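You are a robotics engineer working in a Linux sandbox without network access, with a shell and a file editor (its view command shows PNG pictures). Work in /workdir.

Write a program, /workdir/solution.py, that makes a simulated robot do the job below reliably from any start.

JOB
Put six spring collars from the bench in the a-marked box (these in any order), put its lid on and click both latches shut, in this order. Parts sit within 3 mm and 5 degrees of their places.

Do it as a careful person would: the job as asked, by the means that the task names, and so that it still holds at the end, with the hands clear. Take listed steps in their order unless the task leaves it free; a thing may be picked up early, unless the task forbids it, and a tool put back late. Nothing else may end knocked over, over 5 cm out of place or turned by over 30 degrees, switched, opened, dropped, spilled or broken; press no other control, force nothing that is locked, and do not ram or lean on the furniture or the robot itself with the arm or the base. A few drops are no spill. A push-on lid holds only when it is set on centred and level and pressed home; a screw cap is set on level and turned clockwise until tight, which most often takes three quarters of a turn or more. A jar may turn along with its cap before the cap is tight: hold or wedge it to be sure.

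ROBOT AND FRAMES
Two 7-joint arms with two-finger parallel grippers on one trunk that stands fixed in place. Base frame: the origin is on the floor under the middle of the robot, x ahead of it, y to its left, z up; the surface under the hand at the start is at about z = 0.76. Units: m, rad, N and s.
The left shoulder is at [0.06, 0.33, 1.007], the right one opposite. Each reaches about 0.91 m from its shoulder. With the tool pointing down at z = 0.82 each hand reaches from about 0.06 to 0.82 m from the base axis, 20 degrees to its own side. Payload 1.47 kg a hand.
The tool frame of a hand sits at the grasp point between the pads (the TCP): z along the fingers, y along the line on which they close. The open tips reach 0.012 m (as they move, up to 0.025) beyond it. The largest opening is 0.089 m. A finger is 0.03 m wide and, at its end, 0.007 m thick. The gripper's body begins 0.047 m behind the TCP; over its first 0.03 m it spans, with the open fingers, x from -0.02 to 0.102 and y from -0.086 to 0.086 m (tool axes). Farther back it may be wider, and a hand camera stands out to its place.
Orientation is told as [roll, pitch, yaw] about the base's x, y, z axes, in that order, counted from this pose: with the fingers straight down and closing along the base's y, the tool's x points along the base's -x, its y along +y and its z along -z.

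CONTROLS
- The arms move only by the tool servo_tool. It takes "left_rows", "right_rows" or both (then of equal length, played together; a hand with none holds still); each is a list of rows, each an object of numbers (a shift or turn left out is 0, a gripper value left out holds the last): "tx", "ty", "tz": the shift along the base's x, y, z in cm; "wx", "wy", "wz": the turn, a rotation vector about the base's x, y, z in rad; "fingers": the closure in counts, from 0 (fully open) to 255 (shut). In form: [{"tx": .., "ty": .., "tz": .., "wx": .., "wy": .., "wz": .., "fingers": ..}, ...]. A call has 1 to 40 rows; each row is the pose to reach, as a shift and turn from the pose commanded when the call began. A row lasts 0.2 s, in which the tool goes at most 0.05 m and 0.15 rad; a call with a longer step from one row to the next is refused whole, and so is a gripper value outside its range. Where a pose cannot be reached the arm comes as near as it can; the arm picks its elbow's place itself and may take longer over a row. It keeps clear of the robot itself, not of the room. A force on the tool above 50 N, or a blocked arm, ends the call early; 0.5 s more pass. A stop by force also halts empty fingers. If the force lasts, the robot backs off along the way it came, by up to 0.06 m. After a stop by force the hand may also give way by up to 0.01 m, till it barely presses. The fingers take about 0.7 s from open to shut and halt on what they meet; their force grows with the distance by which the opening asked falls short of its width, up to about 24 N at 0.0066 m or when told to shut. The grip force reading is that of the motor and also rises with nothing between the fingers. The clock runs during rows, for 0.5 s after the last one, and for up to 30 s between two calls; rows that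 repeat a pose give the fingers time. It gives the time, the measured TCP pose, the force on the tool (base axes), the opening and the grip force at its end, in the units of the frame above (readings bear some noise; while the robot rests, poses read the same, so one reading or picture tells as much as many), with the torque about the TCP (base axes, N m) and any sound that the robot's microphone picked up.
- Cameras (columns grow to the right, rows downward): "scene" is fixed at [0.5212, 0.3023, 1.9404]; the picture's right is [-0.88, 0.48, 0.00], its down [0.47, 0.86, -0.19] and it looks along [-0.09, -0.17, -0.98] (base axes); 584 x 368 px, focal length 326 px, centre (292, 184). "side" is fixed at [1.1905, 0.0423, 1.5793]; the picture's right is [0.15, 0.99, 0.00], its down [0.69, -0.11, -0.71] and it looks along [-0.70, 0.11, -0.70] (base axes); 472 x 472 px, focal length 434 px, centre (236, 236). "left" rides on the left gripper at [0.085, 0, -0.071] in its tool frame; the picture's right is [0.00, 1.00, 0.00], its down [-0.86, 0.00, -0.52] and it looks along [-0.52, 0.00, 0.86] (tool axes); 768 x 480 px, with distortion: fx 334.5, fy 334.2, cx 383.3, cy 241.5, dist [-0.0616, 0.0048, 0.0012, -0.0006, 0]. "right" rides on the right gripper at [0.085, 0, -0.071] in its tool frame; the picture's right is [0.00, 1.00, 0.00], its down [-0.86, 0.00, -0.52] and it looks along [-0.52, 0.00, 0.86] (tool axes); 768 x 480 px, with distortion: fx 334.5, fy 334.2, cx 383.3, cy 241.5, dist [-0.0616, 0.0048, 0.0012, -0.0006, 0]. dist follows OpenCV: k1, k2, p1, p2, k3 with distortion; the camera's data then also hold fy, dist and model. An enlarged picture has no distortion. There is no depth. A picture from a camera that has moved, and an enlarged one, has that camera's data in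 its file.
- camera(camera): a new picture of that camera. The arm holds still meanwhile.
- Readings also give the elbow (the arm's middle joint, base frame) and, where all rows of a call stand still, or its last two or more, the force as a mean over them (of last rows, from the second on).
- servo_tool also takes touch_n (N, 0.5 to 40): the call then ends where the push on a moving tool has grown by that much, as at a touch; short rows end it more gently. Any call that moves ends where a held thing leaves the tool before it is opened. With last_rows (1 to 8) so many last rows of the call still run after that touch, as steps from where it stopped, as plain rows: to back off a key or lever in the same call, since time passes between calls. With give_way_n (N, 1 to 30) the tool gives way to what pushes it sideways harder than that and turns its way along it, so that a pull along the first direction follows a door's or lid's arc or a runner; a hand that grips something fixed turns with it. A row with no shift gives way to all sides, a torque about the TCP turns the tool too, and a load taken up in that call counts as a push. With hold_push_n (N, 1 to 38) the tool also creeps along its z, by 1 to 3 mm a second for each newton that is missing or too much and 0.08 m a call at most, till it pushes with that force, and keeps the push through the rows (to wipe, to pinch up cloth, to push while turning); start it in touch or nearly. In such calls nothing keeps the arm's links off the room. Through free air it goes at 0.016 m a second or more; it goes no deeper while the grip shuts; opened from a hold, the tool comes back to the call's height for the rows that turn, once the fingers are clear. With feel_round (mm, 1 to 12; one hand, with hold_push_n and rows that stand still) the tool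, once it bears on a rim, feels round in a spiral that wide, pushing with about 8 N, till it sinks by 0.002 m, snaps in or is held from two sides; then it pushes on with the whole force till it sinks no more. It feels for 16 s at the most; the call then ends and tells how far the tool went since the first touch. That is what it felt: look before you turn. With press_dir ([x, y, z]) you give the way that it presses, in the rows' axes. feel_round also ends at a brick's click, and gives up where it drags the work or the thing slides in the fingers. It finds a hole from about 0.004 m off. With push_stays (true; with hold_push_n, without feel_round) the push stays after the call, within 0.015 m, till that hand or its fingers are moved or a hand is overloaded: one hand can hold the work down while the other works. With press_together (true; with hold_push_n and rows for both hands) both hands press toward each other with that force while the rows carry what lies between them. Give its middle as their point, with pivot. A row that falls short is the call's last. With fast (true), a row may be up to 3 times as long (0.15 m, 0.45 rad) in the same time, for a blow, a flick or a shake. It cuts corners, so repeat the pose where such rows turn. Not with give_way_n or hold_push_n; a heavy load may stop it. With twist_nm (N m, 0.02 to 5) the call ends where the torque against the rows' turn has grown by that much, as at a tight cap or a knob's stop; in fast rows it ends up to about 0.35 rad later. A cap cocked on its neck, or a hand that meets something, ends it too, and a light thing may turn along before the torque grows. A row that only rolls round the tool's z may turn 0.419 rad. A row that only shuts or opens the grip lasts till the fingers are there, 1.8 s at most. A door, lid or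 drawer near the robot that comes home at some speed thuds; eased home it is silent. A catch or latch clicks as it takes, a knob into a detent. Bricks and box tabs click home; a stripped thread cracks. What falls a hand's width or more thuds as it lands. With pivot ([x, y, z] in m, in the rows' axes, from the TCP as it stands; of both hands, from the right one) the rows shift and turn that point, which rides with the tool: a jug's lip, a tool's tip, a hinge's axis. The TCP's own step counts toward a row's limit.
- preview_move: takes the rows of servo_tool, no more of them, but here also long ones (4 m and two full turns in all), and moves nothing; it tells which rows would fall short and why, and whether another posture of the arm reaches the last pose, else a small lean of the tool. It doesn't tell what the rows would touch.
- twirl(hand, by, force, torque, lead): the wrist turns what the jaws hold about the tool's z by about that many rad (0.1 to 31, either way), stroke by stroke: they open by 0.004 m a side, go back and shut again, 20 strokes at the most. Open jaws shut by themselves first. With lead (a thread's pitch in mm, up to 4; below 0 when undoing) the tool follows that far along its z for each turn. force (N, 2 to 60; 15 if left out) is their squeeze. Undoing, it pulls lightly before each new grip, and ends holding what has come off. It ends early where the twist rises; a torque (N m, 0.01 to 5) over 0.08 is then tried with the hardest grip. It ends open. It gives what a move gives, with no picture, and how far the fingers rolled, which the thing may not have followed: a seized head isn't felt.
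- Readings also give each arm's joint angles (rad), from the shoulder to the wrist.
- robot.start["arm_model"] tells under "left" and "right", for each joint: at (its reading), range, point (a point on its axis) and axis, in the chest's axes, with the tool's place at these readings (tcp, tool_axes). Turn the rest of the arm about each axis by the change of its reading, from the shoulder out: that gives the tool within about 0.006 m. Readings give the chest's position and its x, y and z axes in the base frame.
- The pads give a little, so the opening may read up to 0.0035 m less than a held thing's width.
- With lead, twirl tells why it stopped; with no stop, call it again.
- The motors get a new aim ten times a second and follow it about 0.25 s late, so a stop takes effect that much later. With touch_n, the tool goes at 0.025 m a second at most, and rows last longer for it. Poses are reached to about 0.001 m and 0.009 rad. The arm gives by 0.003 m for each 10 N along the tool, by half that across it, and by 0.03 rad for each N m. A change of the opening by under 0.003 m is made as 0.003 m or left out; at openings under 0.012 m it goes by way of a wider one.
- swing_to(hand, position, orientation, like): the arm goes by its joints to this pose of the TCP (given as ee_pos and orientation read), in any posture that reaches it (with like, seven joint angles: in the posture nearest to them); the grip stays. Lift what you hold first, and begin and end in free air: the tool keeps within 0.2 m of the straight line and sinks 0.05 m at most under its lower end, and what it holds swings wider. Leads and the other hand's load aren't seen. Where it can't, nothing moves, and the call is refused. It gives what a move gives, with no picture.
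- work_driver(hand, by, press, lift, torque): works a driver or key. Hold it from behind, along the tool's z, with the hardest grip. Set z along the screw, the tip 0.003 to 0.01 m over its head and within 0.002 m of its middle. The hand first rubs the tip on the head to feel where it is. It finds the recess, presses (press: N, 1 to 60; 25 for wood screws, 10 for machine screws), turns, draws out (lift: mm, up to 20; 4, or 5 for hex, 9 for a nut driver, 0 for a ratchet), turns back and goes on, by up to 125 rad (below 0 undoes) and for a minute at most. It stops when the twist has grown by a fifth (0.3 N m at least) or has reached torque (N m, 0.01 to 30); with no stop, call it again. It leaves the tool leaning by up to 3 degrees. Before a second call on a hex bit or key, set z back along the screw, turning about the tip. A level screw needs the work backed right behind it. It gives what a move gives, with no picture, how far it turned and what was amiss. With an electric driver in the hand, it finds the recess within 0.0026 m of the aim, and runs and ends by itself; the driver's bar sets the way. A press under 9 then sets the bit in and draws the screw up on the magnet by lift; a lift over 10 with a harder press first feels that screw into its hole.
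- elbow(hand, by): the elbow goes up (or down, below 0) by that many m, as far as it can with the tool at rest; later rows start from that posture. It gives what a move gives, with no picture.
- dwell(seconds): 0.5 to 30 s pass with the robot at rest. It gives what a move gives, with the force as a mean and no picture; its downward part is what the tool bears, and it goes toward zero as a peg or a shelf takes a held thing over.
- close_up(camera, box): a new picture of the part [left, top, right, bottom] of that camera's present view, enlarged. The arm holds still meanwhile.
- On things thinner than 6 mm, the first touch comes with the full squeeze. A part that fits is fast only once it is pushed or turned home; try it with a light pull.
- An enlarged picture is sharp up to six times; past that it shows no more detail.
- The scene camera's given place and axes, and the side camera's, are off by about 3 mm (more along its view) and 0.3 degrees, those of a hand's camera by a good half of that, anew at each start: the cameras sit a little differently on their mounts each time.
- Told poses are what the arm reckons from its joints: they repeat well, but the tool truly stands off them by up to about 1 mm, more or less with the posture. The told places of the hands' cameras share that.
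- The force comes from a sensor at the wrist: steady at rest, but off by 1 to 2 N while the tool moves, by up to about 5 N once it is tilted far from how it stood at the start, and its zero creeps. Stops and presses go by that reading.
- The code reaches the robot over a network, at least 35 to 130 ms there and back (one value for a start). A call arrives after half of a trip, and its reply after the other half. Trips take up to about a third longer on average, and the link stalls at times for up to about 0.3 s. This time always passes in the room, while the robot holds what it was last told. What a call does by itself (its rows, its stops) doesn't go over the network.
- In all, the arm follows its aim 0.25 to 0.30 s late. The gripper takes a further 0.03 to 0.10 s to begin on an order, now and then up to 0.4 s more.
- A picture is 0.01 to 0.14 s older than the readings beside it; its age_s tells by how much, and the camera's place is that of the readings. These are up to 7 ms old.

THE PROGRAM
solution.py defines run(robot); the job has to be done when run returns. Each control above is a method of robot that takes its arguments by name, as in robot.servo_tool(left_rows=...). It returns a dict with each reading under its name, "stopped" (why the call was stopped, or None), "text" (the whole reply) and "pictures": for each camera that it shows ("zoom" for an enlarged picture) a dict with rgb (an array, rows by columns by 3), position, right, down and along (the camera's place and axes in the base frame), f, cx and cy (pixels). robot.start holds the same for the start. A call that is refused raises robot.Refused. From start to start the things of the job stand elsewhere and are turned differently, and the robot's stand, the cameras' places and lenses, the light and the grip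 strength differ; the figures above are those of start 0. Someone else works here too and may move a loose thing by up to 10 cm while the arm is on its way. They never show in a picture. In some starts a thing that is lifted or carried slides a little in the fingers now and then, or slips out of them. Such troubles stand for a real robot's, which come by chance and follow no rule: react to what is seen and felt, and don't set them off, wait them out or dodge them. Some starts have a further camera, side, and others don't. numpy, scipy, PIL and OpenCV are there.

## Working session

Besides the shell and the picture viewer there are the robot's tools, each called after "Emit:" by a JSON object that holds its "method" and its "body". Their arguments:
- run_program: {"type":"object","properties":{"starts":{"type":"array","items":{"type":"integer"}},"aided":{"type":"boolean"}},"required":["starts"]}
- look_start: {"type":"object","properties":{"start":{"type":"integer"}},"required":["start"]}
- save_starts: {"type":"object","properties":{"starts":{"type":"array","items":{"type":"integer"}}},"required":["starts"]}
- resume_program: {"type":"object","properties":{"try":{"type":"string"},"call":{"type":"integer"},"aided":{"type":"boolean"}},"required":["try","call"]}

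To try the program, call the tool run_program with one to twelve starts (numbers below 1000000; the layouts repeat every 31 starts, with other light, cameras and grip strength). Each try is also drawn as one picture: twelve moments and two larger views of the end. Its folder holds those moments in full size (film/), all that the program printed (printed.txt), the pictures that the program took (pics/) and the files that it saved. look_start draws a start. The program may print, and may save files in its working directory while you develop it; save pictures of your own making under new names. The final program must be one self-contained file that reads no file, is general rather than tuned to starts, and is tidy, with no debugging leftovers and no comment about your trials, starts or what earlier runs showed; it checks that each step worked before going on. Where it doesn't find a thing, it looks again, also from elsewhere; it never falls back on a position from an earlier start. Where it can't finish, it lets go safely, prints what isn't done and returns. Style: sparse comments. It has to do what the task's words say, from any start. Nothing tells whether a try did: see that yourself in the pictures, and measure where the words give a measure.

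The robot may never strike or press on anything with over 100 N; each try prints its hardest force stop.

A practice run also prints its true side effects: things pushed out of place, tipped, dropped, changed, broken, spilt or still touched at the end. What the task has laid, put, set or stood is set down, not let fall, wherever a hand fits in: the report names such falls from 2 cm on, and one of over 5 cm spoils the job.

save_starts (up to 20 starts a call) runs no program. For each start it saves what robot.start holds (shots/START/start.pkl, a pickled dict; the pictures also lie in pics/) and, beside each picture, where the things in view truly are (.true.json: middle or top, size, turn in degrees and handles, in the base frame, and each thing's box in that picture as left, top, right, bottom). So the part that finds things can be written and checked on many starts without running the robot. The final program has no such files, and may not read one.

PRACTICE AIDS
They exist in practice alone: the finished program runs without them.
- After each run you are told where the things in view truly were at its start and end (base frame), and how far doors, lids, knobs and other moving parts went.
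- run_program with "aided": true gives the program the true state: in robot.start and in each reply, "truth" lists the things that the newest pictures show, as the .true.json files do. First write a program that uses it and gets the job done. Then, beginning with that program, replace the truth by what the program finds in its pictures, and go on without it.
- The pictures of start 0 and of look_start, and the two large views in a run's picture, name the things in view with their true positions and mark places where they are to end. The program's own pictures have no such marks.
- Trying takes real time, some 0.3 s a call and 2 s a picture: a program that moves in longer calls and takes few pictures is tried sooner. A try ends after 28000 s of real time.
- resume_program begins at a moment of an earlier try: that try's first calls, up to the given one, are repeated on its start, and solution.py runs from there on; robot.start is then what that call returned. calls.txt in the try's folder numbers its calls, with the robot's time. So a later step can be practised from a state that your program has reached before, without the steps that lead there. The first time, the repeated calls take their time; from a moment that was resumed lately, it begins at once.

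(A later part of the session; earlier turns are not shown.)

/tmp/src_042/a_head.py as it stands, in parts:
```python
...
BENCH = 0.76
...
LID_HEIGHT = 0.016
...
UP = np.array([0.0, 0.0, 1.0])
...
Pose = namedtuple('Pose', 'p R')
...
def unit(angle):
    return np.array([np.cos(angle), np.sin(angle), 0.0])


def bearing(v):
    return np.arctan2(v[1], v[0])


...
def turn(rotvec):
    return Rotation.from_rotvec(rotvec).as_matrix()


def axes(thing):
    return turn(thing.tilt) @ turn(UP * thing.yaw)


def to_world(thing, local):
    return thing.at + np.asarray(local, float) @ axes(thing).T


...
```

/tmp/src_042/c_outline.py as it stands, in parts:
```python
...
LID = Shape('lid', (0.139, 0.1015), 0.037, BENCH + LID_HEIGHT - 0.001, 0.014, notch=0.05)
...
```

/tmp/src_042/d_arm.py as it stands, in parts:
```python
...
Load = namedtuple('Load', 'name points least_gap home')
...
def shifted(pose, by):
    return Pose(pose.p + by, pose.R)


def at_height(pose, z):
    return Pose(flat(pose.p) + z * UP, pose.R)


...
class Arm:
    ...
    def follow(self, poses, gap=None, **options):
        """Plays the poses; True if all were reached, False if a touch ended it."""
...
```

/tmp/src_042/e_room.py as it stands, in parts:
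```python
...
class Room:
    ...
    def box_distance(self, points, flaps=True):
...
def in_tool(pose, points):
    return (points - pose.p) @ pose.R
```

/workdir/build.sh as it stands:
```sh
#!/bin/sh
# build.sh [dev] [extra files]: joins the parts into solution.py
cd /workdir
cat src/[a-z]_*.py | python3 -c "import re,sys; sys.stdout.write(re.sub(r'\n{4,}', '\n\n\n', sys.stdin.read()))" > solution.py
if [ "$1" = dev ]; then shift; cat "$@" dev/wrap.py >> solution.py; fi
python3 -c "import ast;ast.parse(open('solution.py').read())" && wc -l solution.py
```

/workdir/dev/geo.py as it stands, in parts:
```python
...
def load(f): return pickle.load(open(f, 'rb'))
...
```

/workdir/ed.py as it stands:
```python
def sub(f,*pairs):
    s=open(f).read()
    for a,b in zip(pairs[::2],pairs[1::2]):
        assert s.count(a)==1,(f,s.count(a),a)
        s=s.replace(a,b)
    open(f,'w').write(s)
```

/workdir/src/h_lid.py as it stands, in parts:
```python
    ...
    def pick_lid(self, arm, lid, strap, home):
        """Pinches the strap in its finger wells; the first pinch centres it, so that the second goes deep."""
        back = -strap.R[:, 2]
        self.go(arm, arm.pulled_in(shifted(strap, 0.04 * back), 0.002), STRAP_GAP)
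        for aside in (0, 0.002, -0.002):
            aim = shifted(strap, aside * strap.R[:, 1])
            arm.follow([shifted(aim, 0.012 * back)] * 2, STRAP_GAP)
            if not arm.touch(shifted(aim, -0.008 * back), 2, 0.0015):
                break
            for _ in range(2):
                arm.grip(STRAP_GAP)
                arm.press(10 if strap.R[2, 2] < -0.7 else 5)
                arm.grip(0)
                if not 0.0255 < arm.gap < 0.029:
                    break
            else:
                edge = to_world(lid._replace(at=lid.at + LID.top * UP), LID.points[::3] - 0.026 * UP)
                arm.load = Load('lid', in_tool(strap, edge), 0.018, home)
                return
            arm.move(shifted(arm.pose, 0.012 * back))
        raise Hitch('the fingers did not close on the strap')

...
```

```bash
cd /workdir && cat src/f_job.py src/z_run.py && cat dev/r_lean.py dev/resume.py dev/wrap.py
```

```text
# ---------------------------------------------------------------- the job

WORK_AREA = (np.array([0.6, 0.15, 0.0]), np.array([0.38, 0.62]))
COIL_GAP, COIL_WALL, PACK_LEAN = 0.03, 0.0245, deg(-12)
HOVER, OVER_BOX = 0.048, 0.997
STRAP_GAP, OVER_STRAP, PRESSED_IN = 0.031, 0.0205, 0.003
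FLAP_HALF, FLAP_END, FLAP_BACK = 0.043, 0.0197, 0.0145
GROOVE, PINCH_GAP, SHUT_LATCH = 0.9348, 0.044, 0.0283
SHUT_HAND = np.vstack(hand_pieces(0, step=0.005)[:8] + hand_pieces(0)[8:])

Grasp = namedtuple('Grasp', 'twist lean side')
Flick = namedtuple('Flick', 'above way_in swing regrip push way_out')


class Unfinished(Exception):
    pass


def lies_seated(lid):
    return abs(BENCH + lid.at[2] - LID_SEAT) < 0.008 and np.linalg.norm(lid.tilt) < deg(1.5)


def coil_pose(collar, grasp):
    """The hand on a coil's wall, one finger inside; `twist` is its heading from the collar's handles."""
    R = attitude(collar.yaw + grasp.twist, grasp.lean)
    tip_z = BENCH + 0.004 + 0.015 * abs(np.sin(grasp.lean))
    aim = collar.at + grasp.side * COIL_WALL * R[:, 1] + 0.78 * UP
    return Pose(aim + R[:, 2] * ((tip_z - aim[2]) / R[2, 2] - 0.0245), R)


class Job:
    def __init__(self, robot):
        self.robot, readings = robot, dict(robot.start)
        self.left, self.right = (Arm(robot, readings, side) for side in ('left', 'right'))
        self.fixed_cameras = [name for name in ('scene', 'side') if name in robot.start['pictures']]
        pics = {name: dict(pic) for name, pic in robot.start['pictures'].items()}
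        for arm in (self.left, self.right):
            pics[arm.side] = arm.with_fingers(pics[arm.side])
        self.first_pics = list(pics.values())
        self.room = Room(blocked_ground(self.first_pics))
        self.lid = self.lid_home = self.box_home = None
        self.box_tints = {}
        self.working = None
        self.stacks, self.stack_tops = [0, 0], [0.003, 0.003]
        self.lost_over_box = self.fallen_in = 0
        self.lid_on, self.latched = False, [False, False]
        self.must_search = False
        self.places, self.failed = [], []

    # -------- getting about

    def way(self, arm, goal, gap=None, then=()):
        """Poses that lead to the goal, and from which the arm can go on through `then`; None if there are none."""
        body = hand_body(arm.gap if gap is None else gap, None if arm.load is None else arm.load.points)
        arm.raise_elbow()
        routes = itertools.islice(self.room.routes(arm, arm.pose, goal, body, present=True), 3 if then else None)
        return next((poses + [goal] for poses in routes if arm.previews([*poses, *then])), None)

    def go(self, arm, goal, gap=None):
        poses = self.way(arm, goal, gap)
        if poses is None:
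            raise Hitch(f'no clear way for the {arm.side} hand')
        if gap is not None and arm.gap > gap + 0.02:
            arm.grip(gap)
        arm.follow(poses, gap)

    def park(self, arm):
        place = np.array([0.3, 0.56 * arm.sign, 1.15])
        if np.linalg.norm(arm.pose.p - place) > 0.02:
            outward = bearing(place - arm.shoulder)
            roll = np.clip(arm.posture(arm.pose)[1], -2.0, 2.0)
            self.go(arm, Pose(place, attitude(outward + roll)))

    def use(self, arm):
        if self.working is not arm:
            self.park(self.right if arm is self.left else self.left)
            self.working = arm

    def rise(self, arm):
        """Draws the hand straight up, clear of whatever it is near."""
        here = arm.pose
        over_box = self.room.box is not None and BOX.outside(to_local(self.room.box, here.p)) < 0.0
        z = OVER_BOX if over_box else 0.845
        if here.p[2] < z - 0.005:
            arm.follow([arm.pulled_in(pose, 0.002) for pose in between(here, at_height(here, z), 0.015)])

    def let_go(self, arm):
        """Sets down whatever the hand holds, where it came from if there is a way."""
        if arm.load is not None:
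            spot = arm.load.home
            try:
                self.rise(arm)
                self.go(arm, arm.pulled_in(at_height(spot, max(arm.pose.p[2], spot.p[2] + HOVER))))
                seen = self.best_outline(self.fixed_pictures(), BOX)
                box = self.room.box = alike(seen or self.room.box, self.room.box)
                while self.room.box_distance(at_height(spot, 0.92).p + arm.load.points @ spot.R.T).min() < 0.015:
                    spot = shifted(spot, 0.01 * unit(bearing(spot.p - box.at)))
                self.go(arm, shifted(spot, HOVER * UP))
            except Slipped:
                raise
            except Hitch:
                pass
            arm.set_down(between(arm.pose, at_height(arm.pose, spot.p[2] - 0.006), 0.004), spot.p[2])
            arm.load = None
            arm.grip(arm.gap + 0.01)
        self.rise(arm)

    def attempt(self, step, tries):
        """Runs a step; after a hitch frees the hand and runs it anew."""
        for _ in range(tries):
            try:
                if self.working is not None:
                    self.let_go(self.working)
                return step()
            except (Hitch, ValueError, self.robot.Refused) as hitch:
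                print(f'{hitch}; trying again')
        raise Unfinished

    # -------- looking

    def fixed_pictures(self):
        return [dict(self.robot.camera(camera=name)['pictures'][name]) for name in self.fixed_cameras]

    def look_down(self, arm, at, z, headings=None, slant=np.zeros(3)):
        """A picture from above a place, or from as near as the arm gets; `slant` tips the view."""
        def view_pose(z, heading):
            R = turn(slant) @ attitude(heading, CAMERA_TILT)
            return Pose(at + z * UP - R @ CAMERA, R)
        outward = bearing(at - arm.shoulder)
        if headings is None:
            roll = arm.posture(arm.pose)[1]
            headings = outward + np.array(sorted(deg(np.arange(-135, 136, 15)), key=lambda a: abs(a - roll)))
        body = hand_body(arm.gap, None if arm.load is None else arm.load.points)
        poses = [view_pose(z + rise, heading) for rise in (0, 0.04, 0.08) for heading in headings]
        poses += [arm.pulled_in(view_pose(max(z, low), heading), 0.02)
                  for low in (1.1, 1.2) for heading in (headings[0], outward)]
        clear = (pose for pose in poses if arm.reaches(pose) and self.room.clearance(arm, [pose], body) > 0.02)
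        for pose in itertools.islice(clear, 4):
            way = self.way(arm, pose)
            if way is not None:
                arm.follow(way)
                return arm.picture()
        raise Hitch('no place to look from')

    def look_at(self, arm, shape, thing, headings=None):
        """A picture of the box or lid from within 25 degrees of face-on."""
        tilt = np.linalg.norm(thing.tilt)
        slant = thing.tilt * (1 - deg(25) / max(tilt, deg(25)))
        eye = thing.at + shape.top * UP + turn(slant) @ UP * (0.21 + 0.1 * tilt)
        return self.look_down(arm, flat(eye), eye[2], headings, slant)

    def best_outline(self, pics, shape):
        near = Thing(WORK_AREA[0] + (LID_SEAT - BENCH) * UP * self.lid_on, 0, 0)
        found = best([find_outline(pic, shape, near, WORK_AREA[1]) for pic in pics])
        return found if found.score > 0.6 else None

    def search_outline(self, arm, shape):
        found = self.best_outline(self.fixed_pictures(), shape)
        if found is None and shape is LID:
            found = self.search_fallen_lid(arm)
        for y in (0.25, 0.55, -0.05):
            if found is None:
                found = self.best_outline([self.look_down(arm, np.array([0.55, y, 0]), 1.28)], shape)
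        return found

    def vetted_lid(self, arm, pic, fit):
        return fit if blueness(pic, LID, fit) > self.box_tints.get(arm, -1) + 0.08 else fit._replace(score=0.0)

    def measure(self, arm, shape, guess, both_ways=False):
        """The pose of the box or lid from close by; opposite headings cancel the camera's own error."""
        free = shape is LID and not self.lid_on
        for _ in range(4):
            guess = guess or self.search_outline(arm, shape)
            if guess is None:
                break
            outward, first = bearing(guess.at - arm.shoulder), np.copysign(np.pi / 2, arm.posture(arm.pose)[1])
            fits = []
            for headings in ([outward + first], [outward - first]) if both_ways else (None,):
                pic = self.look_at(arm, shape, guess, headings)
                fit = fit_outline(pic, shape, guess, free=free)
                if fit.score < 0.8:
                    fit = best([fit, find_outline(pic, shape, guess, (0.12, 0.12), free)])
                if shape is LID:
                    fit = self.vetted_lid(arm, pic, fit)
                elif fit.score >= 0.65:
                    self.box_tints.setdefault(arm, blueness(pic, BOX, fit))
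                if fit.score < 0.65 or apart(fit, guess) > 0.025 or (fits and apart(fit, fits[0]) > 0.012):
                    guess = fit if fit.score > 0.55 else None
                    break
                fits.append(alike(fit, guess))
            else:
                return Thing(*(np.mean(values, axis=0) for values in zip(*fits)))
        raise Hitch(f'the {shape.name} was not found')

    def measure_box(self, arm, both_ways=False):
        self.room.box = alike(self.measure(arm, BOX, self.room.box, both_ways), self.room.box)

    def notice_collars(self, pic, centre, half, res=0.001):
        seen = [collar for collar in find_collars(pic, centre, half, res)
                if self.room.distance(collar.at[None] + RING_TOP * UP)[0] > 0.015]
        self.room.collars = seen + [old for old in self.room.collars if all(apart(old, new) > 0.045 for new in seen)]
        return seen

    def wanted(self):
        return COUNT - sum(self.stacks) - self.fallen_in

    def search_collars(self):
        """Looks over the bench until all the missing collars are known, or there is nowhere else to look."""
        self.room.collars, self.must_search = [], False
        for pic in self.fixed_pictures():
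            self.notice_collars(pic, *WORK_AREA)
        first = self.working or self.left
        spots = [(self.left, 0.48, -0.02), (self.right, 0.55, -0.18), (self.right, 0.72, -0.05),
                 (self.left, 0.72, 0.2), (self.left, 0.4, 0.25), (self.left, 0.6, 0.5)]
        for arm, x, y in sorted(spots[:2], key=lambda spot: spot[0] is not first) + spots[2:]:
            if len(self.room.collars) >= self.wanted():
                break
            self.use(arm)
            self.notice_collars(self.look_down(arm, np.array([x, y, 0]), 1.17), (x, y), (0.3, 0.3))
        self.fallen_in = int(np.clip(COUNT - sum(self.stacks) - len(self.room.collars), 0, self.lost_over_box))

    def survey(self):
        self.room.box = self.best_outline(self.first_pics, BOX)
        self.lid = self.best_outline(self.first_pics, LID)
        for pic in sorted(self.first_pics, key=lambda pic: 'fingers' in pic):
            self.notice_collars(pic, *WORK_AREA)
        self.use(self.left)
        self.measure_box(self.left)
        self.must_search = len(self.room.collars) < COUNT

    # -------- the end

    def clear_hands(self):
        try:
            self.attempt(lambda: self.park(self.working or self.left), 3)
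        except Unfinished:
            print('A hand could not be parked.')

    def report(self):
        missing = [f'{self.wanted()} of the collars are not in the box'] * (self.wanted() > 0)
        missing += ['the lid is not on'] * (not self.lid_on)
        missing += [f'{self.latched.count(False)} of the latches did not click shut'] * (not all(self.latched))
        print('Not done: ' + '; '.join(missing) + '.' if missing else 'Done.')


def run(robot):
    job = Job(robot)
    with suppress(Unfinished):
        job.attempt(job.survey, 3)
        job.pack_collars()
        job.attempt(job.put_lid_on, 10)
        job.shut_latches()
    job.clear_hands()
    job.report()
def run(robot):
    job = resumed_job(robot); job.working = job.left
    job.room.box = Thing(np.array([0.543, 0.105, 0]), deg(-26), 1); job.lid_home = Thing(np.array([0.549, 0.443, 0]), deg(15), 1)
    job.left.move(at_height(job.left.pose, 1.05))
    job.measure_box(job.left)
    _m = job.measure
    def measure(arm, shape, guess, both_ways=False):
        t = _m(arm, shape, guess, both_ways); print(shape.name, (t.at + shape.top * UP).round(4), np.degrees(t.yaw).round(1), np.degrees(t.tilt).round(1), round(t.score, 2)); return t
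    job.measure = measure
    try:
        job.attempt(job.put_lid_on, 4)
    except Unfinished:
        print('Not done')


def resumed_job(robot):
    st = robot.start
    st['arm_model'] = {'left': {'point': [[0.06, 0.33, 0]]}, 'right': {'point': [[0.06, -0.33, 0]]}}
    pics = {}
    for cam in ('scene', 'side', 'left', 'right'):
        try: pics[cam] = robot.camera(camera=cam)['pictures'][cam]
        except robot.Refused: pass
    st['pictures'] = pics
    job = Job(robot)
    job.stacks = [3, 3]
    return job


# ================= development log (not part of the final program)
import pickle as _pickle, time as _time, traceback as _tb, sys as _sys
np.set_printoptions(precision=4, suppress=True, linewidth=200)
_run = run
class _Spy:
    def __init__(s, robot):
        s._r = robot; s.start = robot.start; s.Refused = robot.Refused; s.n = 0; s.state = {k: v for k, v in robot.start.items() if k != 'pictures'}
        s.seen = s._things(robot.start); s.log = open('log.txt', 'w'); s.cpu = _time.process_time()
        s.say('start', s.seen)
    def say(s, *a): print(*a, file=s.log, flush=True)
    def _things(s, rep):
        out = []
        for t in rep.get('truth') or []:
            if 'centre' not in t: continue
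            n = t['name']
            if n == 'spring collar': out.append(('C', *t['centre'], t['yaw'], t['tilt']))
            elif n == 'A-marked box': out.append(('BOX', *t['centre'], t['yaw'], t['tilt']))
            elif n == 'A-marked box lid': out.append(('LID', *t['centre'], t['yaw'], t['tilt']))
            elif 'box' in n and 'latch' in n: out.append((n.split()[-2], t['now']))
        return out
    def __getattr__(s, name):
        def call(**kw):
            cpu = _time.process_time() - s.cpu
            who = '<'.join(f.name for f in _tb.extract_stack()[-2:0:-1] if f.filename == _tb.extract_stack()[-1].filename and f.name not in ('servo', 'follow', 'attempt', 'run', 'move', '<listcomp>', 'next_collar', 'pack_collars'))
            s.n += 1
            try: rep = getattr(s._r, name)(**kw)
            except s.Refused as e:
                s.say(s.n, who, name, 'REFUSED', e); raise
            s.state.update({k: v for k, v in rep.items() if k != 'pictures'})
            h = 'left' if 'left_rows' in kw or 'left' in (kw.get('camera'), kw.get('hand')) else 'right'
            extra = [l for l in rep['text'].split('\n') if l and not l.startswith(('left_', 'right_', 'chest', 'time', 'stopped', 'left joints', 'right joints'))]
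            st = s.state
            if name == 'preview_move':
                if 'fall short' in rep['text']: s.say(s.n, who, 'PREVIEW', rep['text'][:260])
            elif name in ('camera', 'close_up'):
                pic = list(rep['pictures'].values())[0]
                _pickle.dump(dict(pic={k: v for k, v in pic.items() if k != 'rgb'}, cam=kw['camera'], state=dict(st), who=who), open(f'v{s.n:03d}.pkl', 'wb'))
                cv2.imwrite(f'v{s.n:03d}.png', pic['rgb'][:, :, ::-1])
                s.say(s.n, '%.1f' % st['time'], who, kw['camera'])
            else:
                s.say(s.n, '%.1f' % st['time'], who, h[0], len(kw.get(h + '_rows', [])), st[h + '_ee_pos'], 'F', st[h + '_contact_force'], 'gap', st[h + '_finger_gap'],
                      'q', ' '.join('%.1f' % q for q in st[h + '_joint angles']), 'ez %.2f' % st[h + '_elbow'][2], ('TOUCH' if 'changed by as much as was asked' in rep['stopped'] else 'STOP ' + rep['stopped'][:300]) if rep.get('stopped') else '', extra or '', 'cpu %.1f' % cpu if cpu > 1 else '')
            if rep.get('truth') is not None:
                now = s._things(rep); new = [t for t in now if not any(t[0] == u[0] and np.allclose(t[1:4], u[1:4], atol=0.0015) and np.allclose(t[4:], u[4:], atol=1.5) for u in s.seen)]
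                if new: s.say('      truth', *new)
                s.seen = (new + s.seen)[:40] if not any(t[0] != 'C' for t in new) else new + [u for u in s.seen if u[0] == 'C' or u[0] not in [t[0] for t in new]]
            s.cpu = _time.process_time()
            return rep
        return call
def run(robot):
    spy = _Spy(robot)
    class Tee:
        def write(s, x): spy.log.write(x if x == '\n' else ' ## ' + x); out.write(x)
        def flush(s): out.flush()
    out = _sys.stdout; _sys.stdout = Tee()
    try: _run(spy)
    finally: _sys.stdout = out
```

```bash
cd /workdir && cat src/c_outline.py && diff -r /tmp/src_042 src | head -150
```

```text
# ---------------------------------------------------------------- box and lid

class Shape:
    """A rounded oblong outline; from outside, an edge shows `skirt` lower than its top."""

    def __init__(self, name, half, radius, top, skirt, notch=0.0):
        self.name, self.half, self.radius, self.top, self.skirt = name, np.array(half), radius, top, skirt
        a = np.linspace(0, 2 * np.pi, 144, endpoint=False)
        rough = np.stack([np.cos(a), np.sin(a), 0 * a], 1) * [*half, 0]
        rough /= abs(rough[:, :2] / half).max(1, keepdims=True)
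        core = np.clip(rough, [*(radius - self.half), 0], [*(self.half - radius), 0])
        normals = (rough - core) / np.linalg.norm(rough - core, axis=1, keepdims=True)
        points = core + radius * normals
        keep = abs(points[:, 1]) >= notch
        self.points, self.normals = points[keep], normals[keep]

    def outside(self, local):
        """Signed distance from the outline, seen from above."""
        q = abs(local[..., :2]) - self.half + self.radius
        return np.linalg.norm(np.maximum(q, 0), axis=-1) + np.minimum(q.max(-1), 0) - self.radius


BOX = Shape('box', (0.135, 0.097), 0.033, RIM - 0.001, 0.002)
LID = Shape('lid', (0.139, 0.1015), 0.037, BENCH + LID_HEIGHT - 0.001, 0.014, notch=0.05)


def edge_offsets(pic, points, normals, up, span, step):
    """Where brightness falls along each normal, and by what share; NaN where it can't be seen."""
    offsets = step * np.arange(-round(span / step) - 2, round(span / step) + 3)
    lines = (points[:, None, None] + normals[:, None, None] * offsets[:, None, None]
             + np.cross(up, normals)[:, None, None] * np.linspace(-0.003, 0.003, 5)[:, None])
    profile = np.median(bilinear(grey(pic), project(pic, lines)), axis=2)
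    seen = np.isfinite(profile).all(1)
    profile = ndimage.gaussian_filter1d(np.nan_to_num(profile), 0.7, axis=1)
    fall = profile[:, :-2] - profile[:, 2:]
    top = 1 + (fall * (1 - 0.5 * (offsets[1:-1] / span) ** 2))[:, 1:-1].argmax(1)
    rows = np.arange(len(top))
    before, peak, after = (fall[rows, top + k] for k in (-1, 0, 1))
    fine = np.clip(0.5 * (after - before) / np.maximum(2 * peak - before - after, 1e-3), -0.5, 0.5)
    return np.where(seen, offsets[top + 1] + step * fine, np.nan), peak / (profile[rows, top + 1] + 10)


def robust_solve(matrix, values, scale):
    solution = np.zeros(matrix.shape[1])
    for width in (8, 4, 2, 1, 1, 1):
        weight = 1 / (1 + ((values - matrix @ solution) / (width * scale)) ** 2) ** 2
        normal = matrix.T @ (matrix * weight[:, None]) + 0.02 * np.eye(len(solution))
        solution = np.linalg.solve(normal, matrix.T @ (values * weight))
    return solution


def fit_outline(pic, shape, guess, span=0.012, share=0.7, free=False):
    """Fits the outline near a guess, if `free` also in height and tilt; scores the share that lies on an edge."""
    step = max(0.0005, 0.7 * np.linalg.norm(guess.at + UP * shape.top - pic['position']) / pic['f'])
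    unknowns = np.array([1, 1, 1, 10, 10, 10, 0.05] if free else [1, 1, 0.3 * (step < 0.001), 0, 0, 10, 0.1])
    fit, grown = guess._replace(score=0.0), 0.0
    for reach in (span,) * (1 + 2 * free) + (span / 2, 0.003, 0.003):
        centre, R = fit.at + UP * shape.top, axes(fit)
        normals, up = shape.normals @ R.T, R[:, 2]
        arms = shape.points @ R.T + grown * normals
        facing = ((pic['position'] - centre - arms) * normals).sum(1) > 0
        points = centre + arms - np.outer(shape.skirt * facing, up)
        offset, fall = edge_offsets(pic, points, normals, up, max(reach, 3 * step), step)
        seen = np.isfinite(offset)
        edge = seen & (fall > 0.05)
        if edge.sum() < 25:
            return guess._replace(score=0.0)
        rays = points - pic['position']
        apparent = normals - np.outer((rays * normals).sum(1) / (rays @ up), up)
        matrix = np.column_stack([apparent, np.cross(arms, apparent), np.ones(len(arms))])[edge]
        change = unknowns * robust_solve(matrix * unknowns, offset[edge], max(step, reach / 6))
        yaw, tilt = yaw_and_tilt(turn(change[3:6]) @ R)
        if not free:
            change[2] = np.clip(change[2], *(guess.at[2] - fit.at[2] + np.array([-0.006, 0.006])))
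        fit = Thing(fit.at + change[:3], yaw, 0.0, tilt)
        grown = np.clip(grown + change[6], -step - 0.001, step + 0.001)
    agree = abs(offset[edge] - matrix[:, :6] @ change[:6]) < 0.0005 + step
    pinned = np.linalg.eigvalsh(matrix[agree, :2].T @ matrix[agree, :2])[0]
    return fit._replace(at=fit.at if free else flat(fit.at) + guess.at[2] * UP,
                        score=min(1.0, pinned / 8) * agree.sum() / max(seen.sum(), share * len(seen)))


def find_outline(pic, shape, near, half, free=False):
    """The best match for the outline within a region, at about the height and tilt of `near`."""
    res, n = 0.004, 50
    view = TopView(pic, near.at, np.asarray(half) + 0.16, shape.top + near.at[2], res)
    if view.seen.mean() < 0.03:
        return near._replace(score=0.0)
    level = np.log(cv2.medianBlur(np.nan_to_num(view.image).astype(np.float32), 3) + 20)
    slopes = [np.nan_to_num(np.where(ndimage.binary_erosion(view.seen, iterations=2), g, 0))
              for g in np.gradient(level)[::-1]]
    gain = 1 / (np.hypot(*slopes) + 0.08)
    slopes = [cv2.GaussianBlur((g * gain).astype(np.float32), (0, 0), 1.2 + free) for g in slopes]
    centre, yaws, scores = near.at + shape.top * UP, deg(np.arange(0, 180, 4)), []
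    for yaw in yaws:
        R = axes(near._replace(yaw=yaw))
        cells = view.cell(centre + shape.points @ R.T) - view.cell(centre)
        cols, rows = np.clip(np.round(cells), -n, n).astype(int).T + n
        scores.append(0)
        for slope, part in zip(slopes, (shape.normals @ R.T).T):
            kernel = np.zeros((2 * n + 1, 2 * n + 1), np.float32)
            np.add.at(kernel, (rows, cols), -part / len(part))
            scores[-1] += cv2.filter2D(slope, -1, kernel, borderType=cv2.BORDER_CONSTANT)
    scores = np.array(scores)
    guesses = [near._replace(at=view.points[row, col] - shape.top * UP, yaw=yaws[scores[:, row, col].argmax()])
               for row, col in peaks(scores.max(0), 5, 6, 0.04)]
    fits = [fit_outline(pic, shape, guess, 0.012 * (1 + free), free=free) for guess in guesses]
    return best([near._replace(score=0.0), *fits])


def blueness(pic, shape, thing):
    """The tint just inside an outline: the lid is bluer than the box."""
    uv = project(pic, to_world(thing, shape.points - 0.005 * shape.normals) + shape.top * UP)
    uv = uv[np.isfinite(bilinear(grey(pic), uv))]
    red, blue = (bilinear(pic['rgb'][:, :, k] + 5.0, uv) for k in (0, 2))
    return np.median(np.log(blue / red)) if len(uv) else np.nan


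def blocked_ground(pics):
    """Bench cells under the tall blue block: those whose whole column looks blue from everywhere."""
    cells = np.stack(np.meshgrid(np.arange(0.2, 1.05, 0.015), np.arange(-0.9, 0.9, 0.015), 0), -1).reshape(-1, 3)
    blue_votes, other_votes = np.zeros((2, len(cells)))
    for pic in pics:
        red, green, blue = cv2.GaussianBlur(pic['rgb'], (0, 0), 1.5).astype(np.float32).transpose(2, 0, 1)
        patches, _ = cv2.findContours(((blue > 1.6 * red + 15) & (blue > 1.25 * green + 10)).astype(np.uint8),
                                      cv2.RETR_EXTERNAL, cv2.CHAIN_APPROX_SIMPLE)
        mask = np.zeros(red.shape, np.float32)
        for patch in patches:
            if cv2.contourArea(patch) > 300:
                cv2.fillConvexPoly(mask, cv2.convexHull(patch), 1)
        mask[np.isnan(grey(pic)) | ((mask == 0) & (red > 95))] = np.nan
        for z in (0.78, 0.87, 0.96):
            seen = bilinear(mask, project(pic, cells + z * UP))
            blue_votes += seen > 0.5
            other_votes += seen < 0.5
    return cells[(blue_votes >= 2) & (other_votes <= 0.25 * blue_votes)]
diff -r /tmp/src_042/f_job.py src/f_job.py
126,131c126,130
<     def view_pose(self, arm, at, z, heading):
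<         R = attitude(heading, CAMERA_TILT)
<         return Pose(at + z * UP - R @ CAMERA, R)
< 
<     def look_down(self, arm, at, z, headings=None):
<         """A picture from straight above a place, or from as near as the arm gets."""
---
>     def look_down(self, arm, at, z, headings=None, slant=np.zeros(3)):
>         """A picture from above a place, or from as near as the arm gets; `slant` tips the view."""
>         def view_pose(z, heading):
>             R = turn(slant) @ attitude(heading, CAMERA_TILT)
>             return Pose(at + z * UP - R @ CAMERA, R)
137,138c136,137
<         poses = [self.view_pose(arm, at, z + rise, heading) for rise in (0, 0.04, 0.08) for heading in headings]
<         poses += [arm.pulled_in(self.view_pose(arm, at, max(z, low), heading), 0.02)
---
>         poses = [view_pose(z + rise, heading) for rise in (0, 0.04, 0.08) for heading in headings]
>         poses += [arm.pulled_in(view_pose(max(z, low), heading), 0.02)
140,142c139,143
<         for pose in poses:
<             if arm.reaches(pose) and self.room.clearance(arm, [pose], body) > 0.02:
<                 self.go(arm, pose)
---
>         clear = (pose for pose in poses if arm.reaches(pose) and self.room.clearance(arm, [pose], body) > 0.02)
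>         for pose in itertools.islice(clear, 4):
>             way = self.way(arm, pose)
>             if way is not None:
>                 arm.follow(way)
145a147,153
>     def look_at(self, arm, shape, thing, headings=None):
>         """A picture of the box or lid from within 25 degrees of face-on."""
>         tilt = np.linalg.norm(thing.tilt)
>         slant = thing.tilt * (1 - deg(25) / max(tilt, deg(25)))
>         eye = thing.at + shape.top * UP + turn(slant) @ UP * (0.21 + 0.1 * tilt)
>         return self.look_down(arm, flat(eye), eye[2], headings, slant)
> 
164c172
<         """The pose of the box or lid from right above; opposite headings cancel the camera's own error."""
---
>         """The pose of the box or lid from close by; opposite headings cancel the camera's own error."""
170d177
<             z = shape.top + guess.at[2] + 0.21 + 0.1 * np.linalg.norm(guess.tilt)
174c181
<                 pic = self.look_down(arm, flat(guess.at), z, headings)
---
>                 pic = self.look_at(arm, shape, guess, headings)
diff -r /tmp/src_042/h_lid.py src/h_lid.py
4,5c4,12
<     def search_fallen_lid(self, arm):
<         """Looks for the lid on top of the box, or leaning against it."""
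---
>     def leaning_lid(self, side, tilt):
>         """About how the lid would stand against the box on that side."""
>         box, out = self.room.box, unit(side)
>         wall = (to_world(box, BOX.points) - box.at) @ out
>         centre = box.at + (wall.max() + 0.1 * np.cos(tilt)) * out + (0.115 * np.sin(tilt) - 0.01) * UP
>         return Thing(centre, 0, 0, np.cross(UP, out) * tilt)
> 
>     def fallen_lid_fits(self, arm):
>         """Looks from above for the lid on the box or beside it, then aslant for one that stands steeply."""
7a15
>         walls = sorted(box.yaw + deg(np.arange(0, 360, 45)), key=lambda wall: abs(wrap(wall - side)))[:4]
10,12c18,26
<         for swing, tilt in itertools.product(deg([0, 35, -35, 70, -70]), deg([45, 25, 62])):
<             out = unit(side + swing)
<             rests.append(Thing(box.at + 0.17 * out + 0.125 * np.sin(tilt) * UP, 0, 0, np.cross(UP, out) * tilt))
---
>         for rest in rests + [self.leaning_lid(wall, tilt) for wall in walls for tilt in deg([45, 25])]:
>             yield self.vetted_lid(arm, pic, find_outline(pic, LID, rest, (0.1, 0.1), free=True))
>         for view in (side, side - deg(40), side + deg(40)):
>             with suppress(Hitch):
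>                 pic = self.look_at(arm, LID, self.leaning_lid(view, deg(65)))
>                 for rest in [self.leaning_lid(wall, tilt) for wall in walls for tilt in deg([72, 55])]:
>                     yield self.vetted_lid(arm, pic, find_outline(pic, LID, rest, (0.1, 0.1), free=True))
> 
>     def search_fallen_lid(self, arm):
14,16c28,30
<         for rest in rests:
<             fits.append(self.vetted_lid(arm, pic, find_outline(pic, LID, rest, (0.1, 0.1), free=True)))
<             if fits[-1].score > 0.85:
---
>         for fit in self.fallen_lid_fits(arm):
>             fits.append(fit)
>             if best(fits).score > 0.85 - 0.005 * len(fits):
46c60
<                 arm.press(10)
---
>                 arm.press(10 if strap.R[2, 2] < -0.7 else 5)
56a71,83
>     def lay_lid_flat(self, arm, lid):
>         """Draws the foot of a leaning lid out over the bench, so that it can only fall flatter."""
>         out, poses = unit(bearing(axes(lid)[:, 2])), [arm.pose]
>         for share in np.linspace(1, 0, 12):
>             pose = Pose(poses[-1].p, turn(lid.tilt * (share - 1)) @ arm.pose.R)
>             edge = arm.load.points @ pose.R.T
>             pose = at_height(pose, BENCH - 0.008 - edge[:, 2].min())
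>             while self.room.box_distance(pose.p + np.vstack([edge * k for k in (1, 0.8, 0.6)])).min() < 0.005:
>                 pose = shifted(pose, 0.003 * out)
>             poses.append(pose)
>         arm.follow(poses[1:])
>         arm.load = arm.load._replace(home=shifted(poses[-1], -0.008 * UP))
> 
94c121,124
<             arm.move(shifted(arm.pose, -0.06 * strap.R[:, 2]))
---
>             if to_world(lid, LID.points)[:, 2].min() < 0.02:
>                 self.lay_lid_flat(arm, lid)
>             else:
>                 arm.move(shifted(arm.pose, -0.06 * strap.R[:, 2]))
```

```bash
cd /workdir && python - <<'EOF'
from ed import sub
sub('src/h_lid.py', '''        out, poses = unit(bearing(axes(lid)[:, 2])), [arm.pose]
        for share in np.linspace(1, 0, 12):
            pose = Pose(poses[-1].p, turn(lid.tilt * (share - 1)) @ arm.pose.R)
            edge = arm.load.points @ pose.R.T
            pose = at_height(pose, BENCH - 0.008 - edge[:, 2].min())
            while self.room.box_distance(pose.p + np.vstack([edge * k for k in (1, 0.8, 0.6)])).min() < 0.005:
                pose = shifted(pose, 0.003 * out)
            poses.append(pose)
        arm.follow(poses[1:])
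        arm.load = arm.load._replace(home=shifted(poses[-1], -0.008 * UP))
''', '''        out, poses = unit(bearing(axes(lid)[:, 2])), [arm.pose]
        underside = in_tool(arm.pose, np.vstack([lid_points(lid, LID_HEIGHT, k) for k in (1, 0.85, 0.7)]))
        for share in np.linspace(0, 1, 12):
            R = turn(-share * lid.tilt) @ arm.pose.R
            pose = at_height(Pose(poses[-1].p, R), BENCH + 0.004 - (underside @ R[2]).min())
            while self.room.box_distance(pose.p + underside @ R.T, flaps=False).min() < 0.005:
                pose = shifted(pose, 0.003 * out)
            poses.append(pose)
        arm.follow(poses[1:])
        arm.load = arm.load._replace(home=shifted(poses[-1], -0.004 * UP))
''')
sub('src/h_lid.py', '''                edge = to_world(lid._replace(at=lid.at + LID.top * UP), LID.points[::3] - 0.026 * UP)
                arm.load = Load('lid', in_tool(strap, edge), 0.018, home)
''', '''                arm.load = Load('lid', in_tool(strap, lid_points(lid, LID_HEIGHT + 0.01)), 0.018, home)
''')
sub('src/h_lid.py', '''            if to_world(lid, LID.points)[:, 2].min() < 0.02:''', '''            if lid_points(lid, LID_HEIGHT)[:, 2].min() < BENCH + 0.02:''')
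sub('src/f_job.py', '''def coil_pose(collar, grasp):''', '''def lid_points(lid, depth, scale=1.0):
    """The lid's outline in the base frame, `depth` under its top."""
    return to_world(lid, scale * LID.points[::3] - depth * UP) + LID.top * UP


def coil_pose(collar, grasp):''')
EOF
./build.sh dev dev/resume.py dev/r_lean.py; sed -n 150,215p runs/042_start128/calls.txt | cut -c1-200; cat runs/042_start128/printed.txt
```

```text
1543 solution.py
150 276.3 s servo_tool
151 276.4 s camera
152 276.6 s preview_move
153 281.3 s servo_tool
154 283.2 s servo_tool
155 283.3 s camera
156 283.4 s preview_move
157 286.8 s servo_tool
158 286.9 s camera
159 287.1 s preview_move
160 291.7 s servo_tool
161 293.6 s servo_tool
162 293.6 s camera
163 293.8 s preview_move
164 297.8 s servo_tool
165 298.9 s servo_tool
166 301.2 s servo_tool
167 302.0 s servo_tool
168 303.7 s servo_tool
169 304.7 s servo_tool
170 306.2 s servo_tool
171 307.8 s servo_tool
172 309.1 s servo_tool
173 313.4 s servo_tool
174 313.5 s camera
175 313.6 s camera
176 314.3 s preview_move
177 316.6 s servo_tool
178 316.7 s camera
179 319.7 s preview_move
180 322.9 s servo_tool
181 323.0 s camera
182 323.4 s camera
183 323.5 s camera
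184 324.2 s preview_move
185 326.1 s servo_tool
186 326.1 s camera
187 329.5 s preview_move
188 330.7 s servo_tool
189 330.8 s camera
190 331.3 s preview_move
191 333.7 s servo_tool
192 333.8 s camera
193 334.2 s preview_move
194 338.2 s servo_tool
195 338.3 s camera
196 338.7 s camera
197 338.8 s camera
198 339.6 s preview_move
199 341.8 s servo_tool
200 341.9 s camera
201 342.2 s camera
202 342.3 s camera
203 343.1 s preview_move
204 345.8 s servo_tool
205 345.9 s camera
206 349.2 s preview_move
207 350.5 s servo_tool
208 350.6 s camera
209 351.0 s preview_move
210 353.6 s servo_tool
211 353.7 s camera
212 354.1 s preview_move
213 358.1 s servo_tool
214 358.2 s camera
215 358.7 s preview_move
the lid slipped from the fingers; trying again
the lid slipped from the fingers; trying again
the lid was not found; trying again
the lid was not found; trying again
the lid was not found; trying again
the lid was not found; trying again
the lid was not found; trying again
the lid was not found; trying again
the lid was not found; trying again
the lid was not found; trying again
Not done: the lid is not on; 2 of the latches did not click shut.
```

Emit:
{"method": "resume_program", "body": {"try": "042_start128", "call": 194, "aided": true}}

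```text
start 128: the program ran to its end; ended at 531 s after 138 calls; force stops 0; side effects: none; picture: runs/043_start128/film.png
truly, at the start (base frame, m): spring collar middle [0.689, -0.177, 0.771], turned -110.0 degrees; A-marked box top [0.543, 0.105, 0.763], turned -26.0 degrees; spring collar middle [0.65, -0.331, 0.771], turned 6.0 degrees; spring collar middle [0.393, -0.203, 0.771], turned -3.0 degrees; spring collar middle [0.41, -0.11, 0.771], turned 0.0 degrees; spring collar middle [0.539, -0.212, 0.771], turned -2.0 degrees; spring collar middle [0.47, -0.335, 0.771], turned -16.0 degrees; A-marked box middle [0.543, 0.105, 0.848], turned -26.0 degrees; A-marked box lid middle [0.549, 0.443, 0.768], turned 15.0 degrees; A-marked box front latch middle [0.417, 0.167, 0.911], turned to 165.0 degrees (shut 0.0, open 165.0); grey latch tongue middle [0.408, 0.171, 0.904], turned to 0.0 degrees (shut 0.0, open 20.0); A-marked box rear latch middle [0.669, 0.044, 0.911], turned to 165.0 degrees (shut 0.0, open 165.0); grey latch tongue middle [0.678, 0.039, 0.904], turned to 0.0 degrees (shut 0.0, open 20.0); collar grip middle [0.373, -0.216, 0.775], turned to -0.0 degrees (shut 0.0, open 40.0); collar grip middle [0.39, -0.124, 0.775], turned to -0.0 degrees (shut 0.0, open 40.0); collar grip middle [0.519, -0.225, 0.775], turned to -0.0 degrees (shut 0.0, open 40.0)
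truly, at the end (base frame, m): spring collar middle [0.589, 0.101, 0.774], turned 152.0 degrees; A-marked box top [0.543, 0.105, 0.763], turned -26.0 degrees; spring collar middle [0.499, 0.112, 0.774], turned -34.0 degrees; spring collar middle [0.505, 0.117, 0.795], turned -24.0 degrees; spring collar middle [0.585, 0.099, 0.815], turned 154.0 degrees; spring collar middle [0.505, 0.116, 0.815], turned -27.0 degrees; A-marked box middle [0.543, 0.105, 0.848], turned -26.0 degrees; A-marked box lid middle [0.544, 0.105, 0.933], turned -26.0 degrees; grey strap end middle [0.507, 0.122, 0.937], turned to 0.0 degrees (shut 0.0, open 33.0); A-marked box lid handle middle [0.544, 0.105, 0.937], slid to -0.0 (shut 0.0, open 0.022); grey strap end middle [0.58, 0.087, 0.937], turned to 0.0 degrees (shut 0.0, open 33.0); A-marked box front latch middle [0.416, 0.166, 0.911], turned to 165.0 degrees (shut 0.0, open 165.0); grey latch tongue middle [0.407, 0.17, 0.904], turned to 0.0 degrees (shut 0.0, open 20.0); A-marked box rear latch middle [0.669, 0.044, 0.911], turned to 165.0 degrees (shut 0.0, open 165.0); collar grip middle [0.482, 0.112, 0.82], turned to -0.0 degrees (shut 0.0, open 40.0); grey latch tongue middle [0.678, 0.039, 0.904], turned to 0.0 degrees (shut 0.0, open 20.0)
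truly, parts that move: A-marked box front latch turns from 0 (shut) to 165 (open) degrees: 165 at the start, 165 to 165 on the way, 165 at the end; grey latch tongue turns from 0 (shut) to 20 (open) degrees: 0 at the start, 0 to 0 on the way, 0 at the end; A-marked box rear latch turns from 0 (shut) to 165 (open) degrees: 165 at the start, 165 to 165 on the way, 165 at the end; grey latch tongue turns from 0 (shut) to 20 (open) degrees: 0 at the start, 0 to 0 on the way, 0 at the end; collar grip turns from 0 (shut) to 40 (open) degrees: -0 at the start, -0 to -0 on the way, -0 at the end; collar grip turns from 0 (shut) to 40 (open) degrees: -0 at the start, -0 to -0 on the way, -0 at the end; collar grip turns from 0 (shut) to 40 (open) degrees: -0 at the start, -0 to -0 on the way, -0 at the end; collar grip turns from 0 (shut) to 40 (open) degrees: -0 at the start, -0 to -0 on the way, -0 at the end
lid [0.5628 0.2458 0.859 ] 164.0 [-69.4  19.9   0. ] 0.88
the lid has to lie flat first; trying again
lid [0.5862 0.3286 0.7713] 163.1 [0. 0. 0.] 1.0
box [0.5428 0.1049 0.936 ] -25.9 [0. 0. 0.] 1.0
the lid slipped from the fingers; trying again
lid [0.5842 0.3294 0.7715] 162.9 [0.1 0.  0. ] 1.0
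box [0.5429 0.105  0.936 ] -25.9 [0. 0. 0.] 1.0
the lid slipped from the fingers; trying again
lid [0.5857 0.3345 0.7715] 163.0 [0.  0.1 0. ] 1.0
box [0.543  0.1052 0.936 ] -25.9 [0. 0. 0.] 1.0
lid [0.5408 0.104  0.9374] -25.7 [0.  0.3 0. ] 1.0
```

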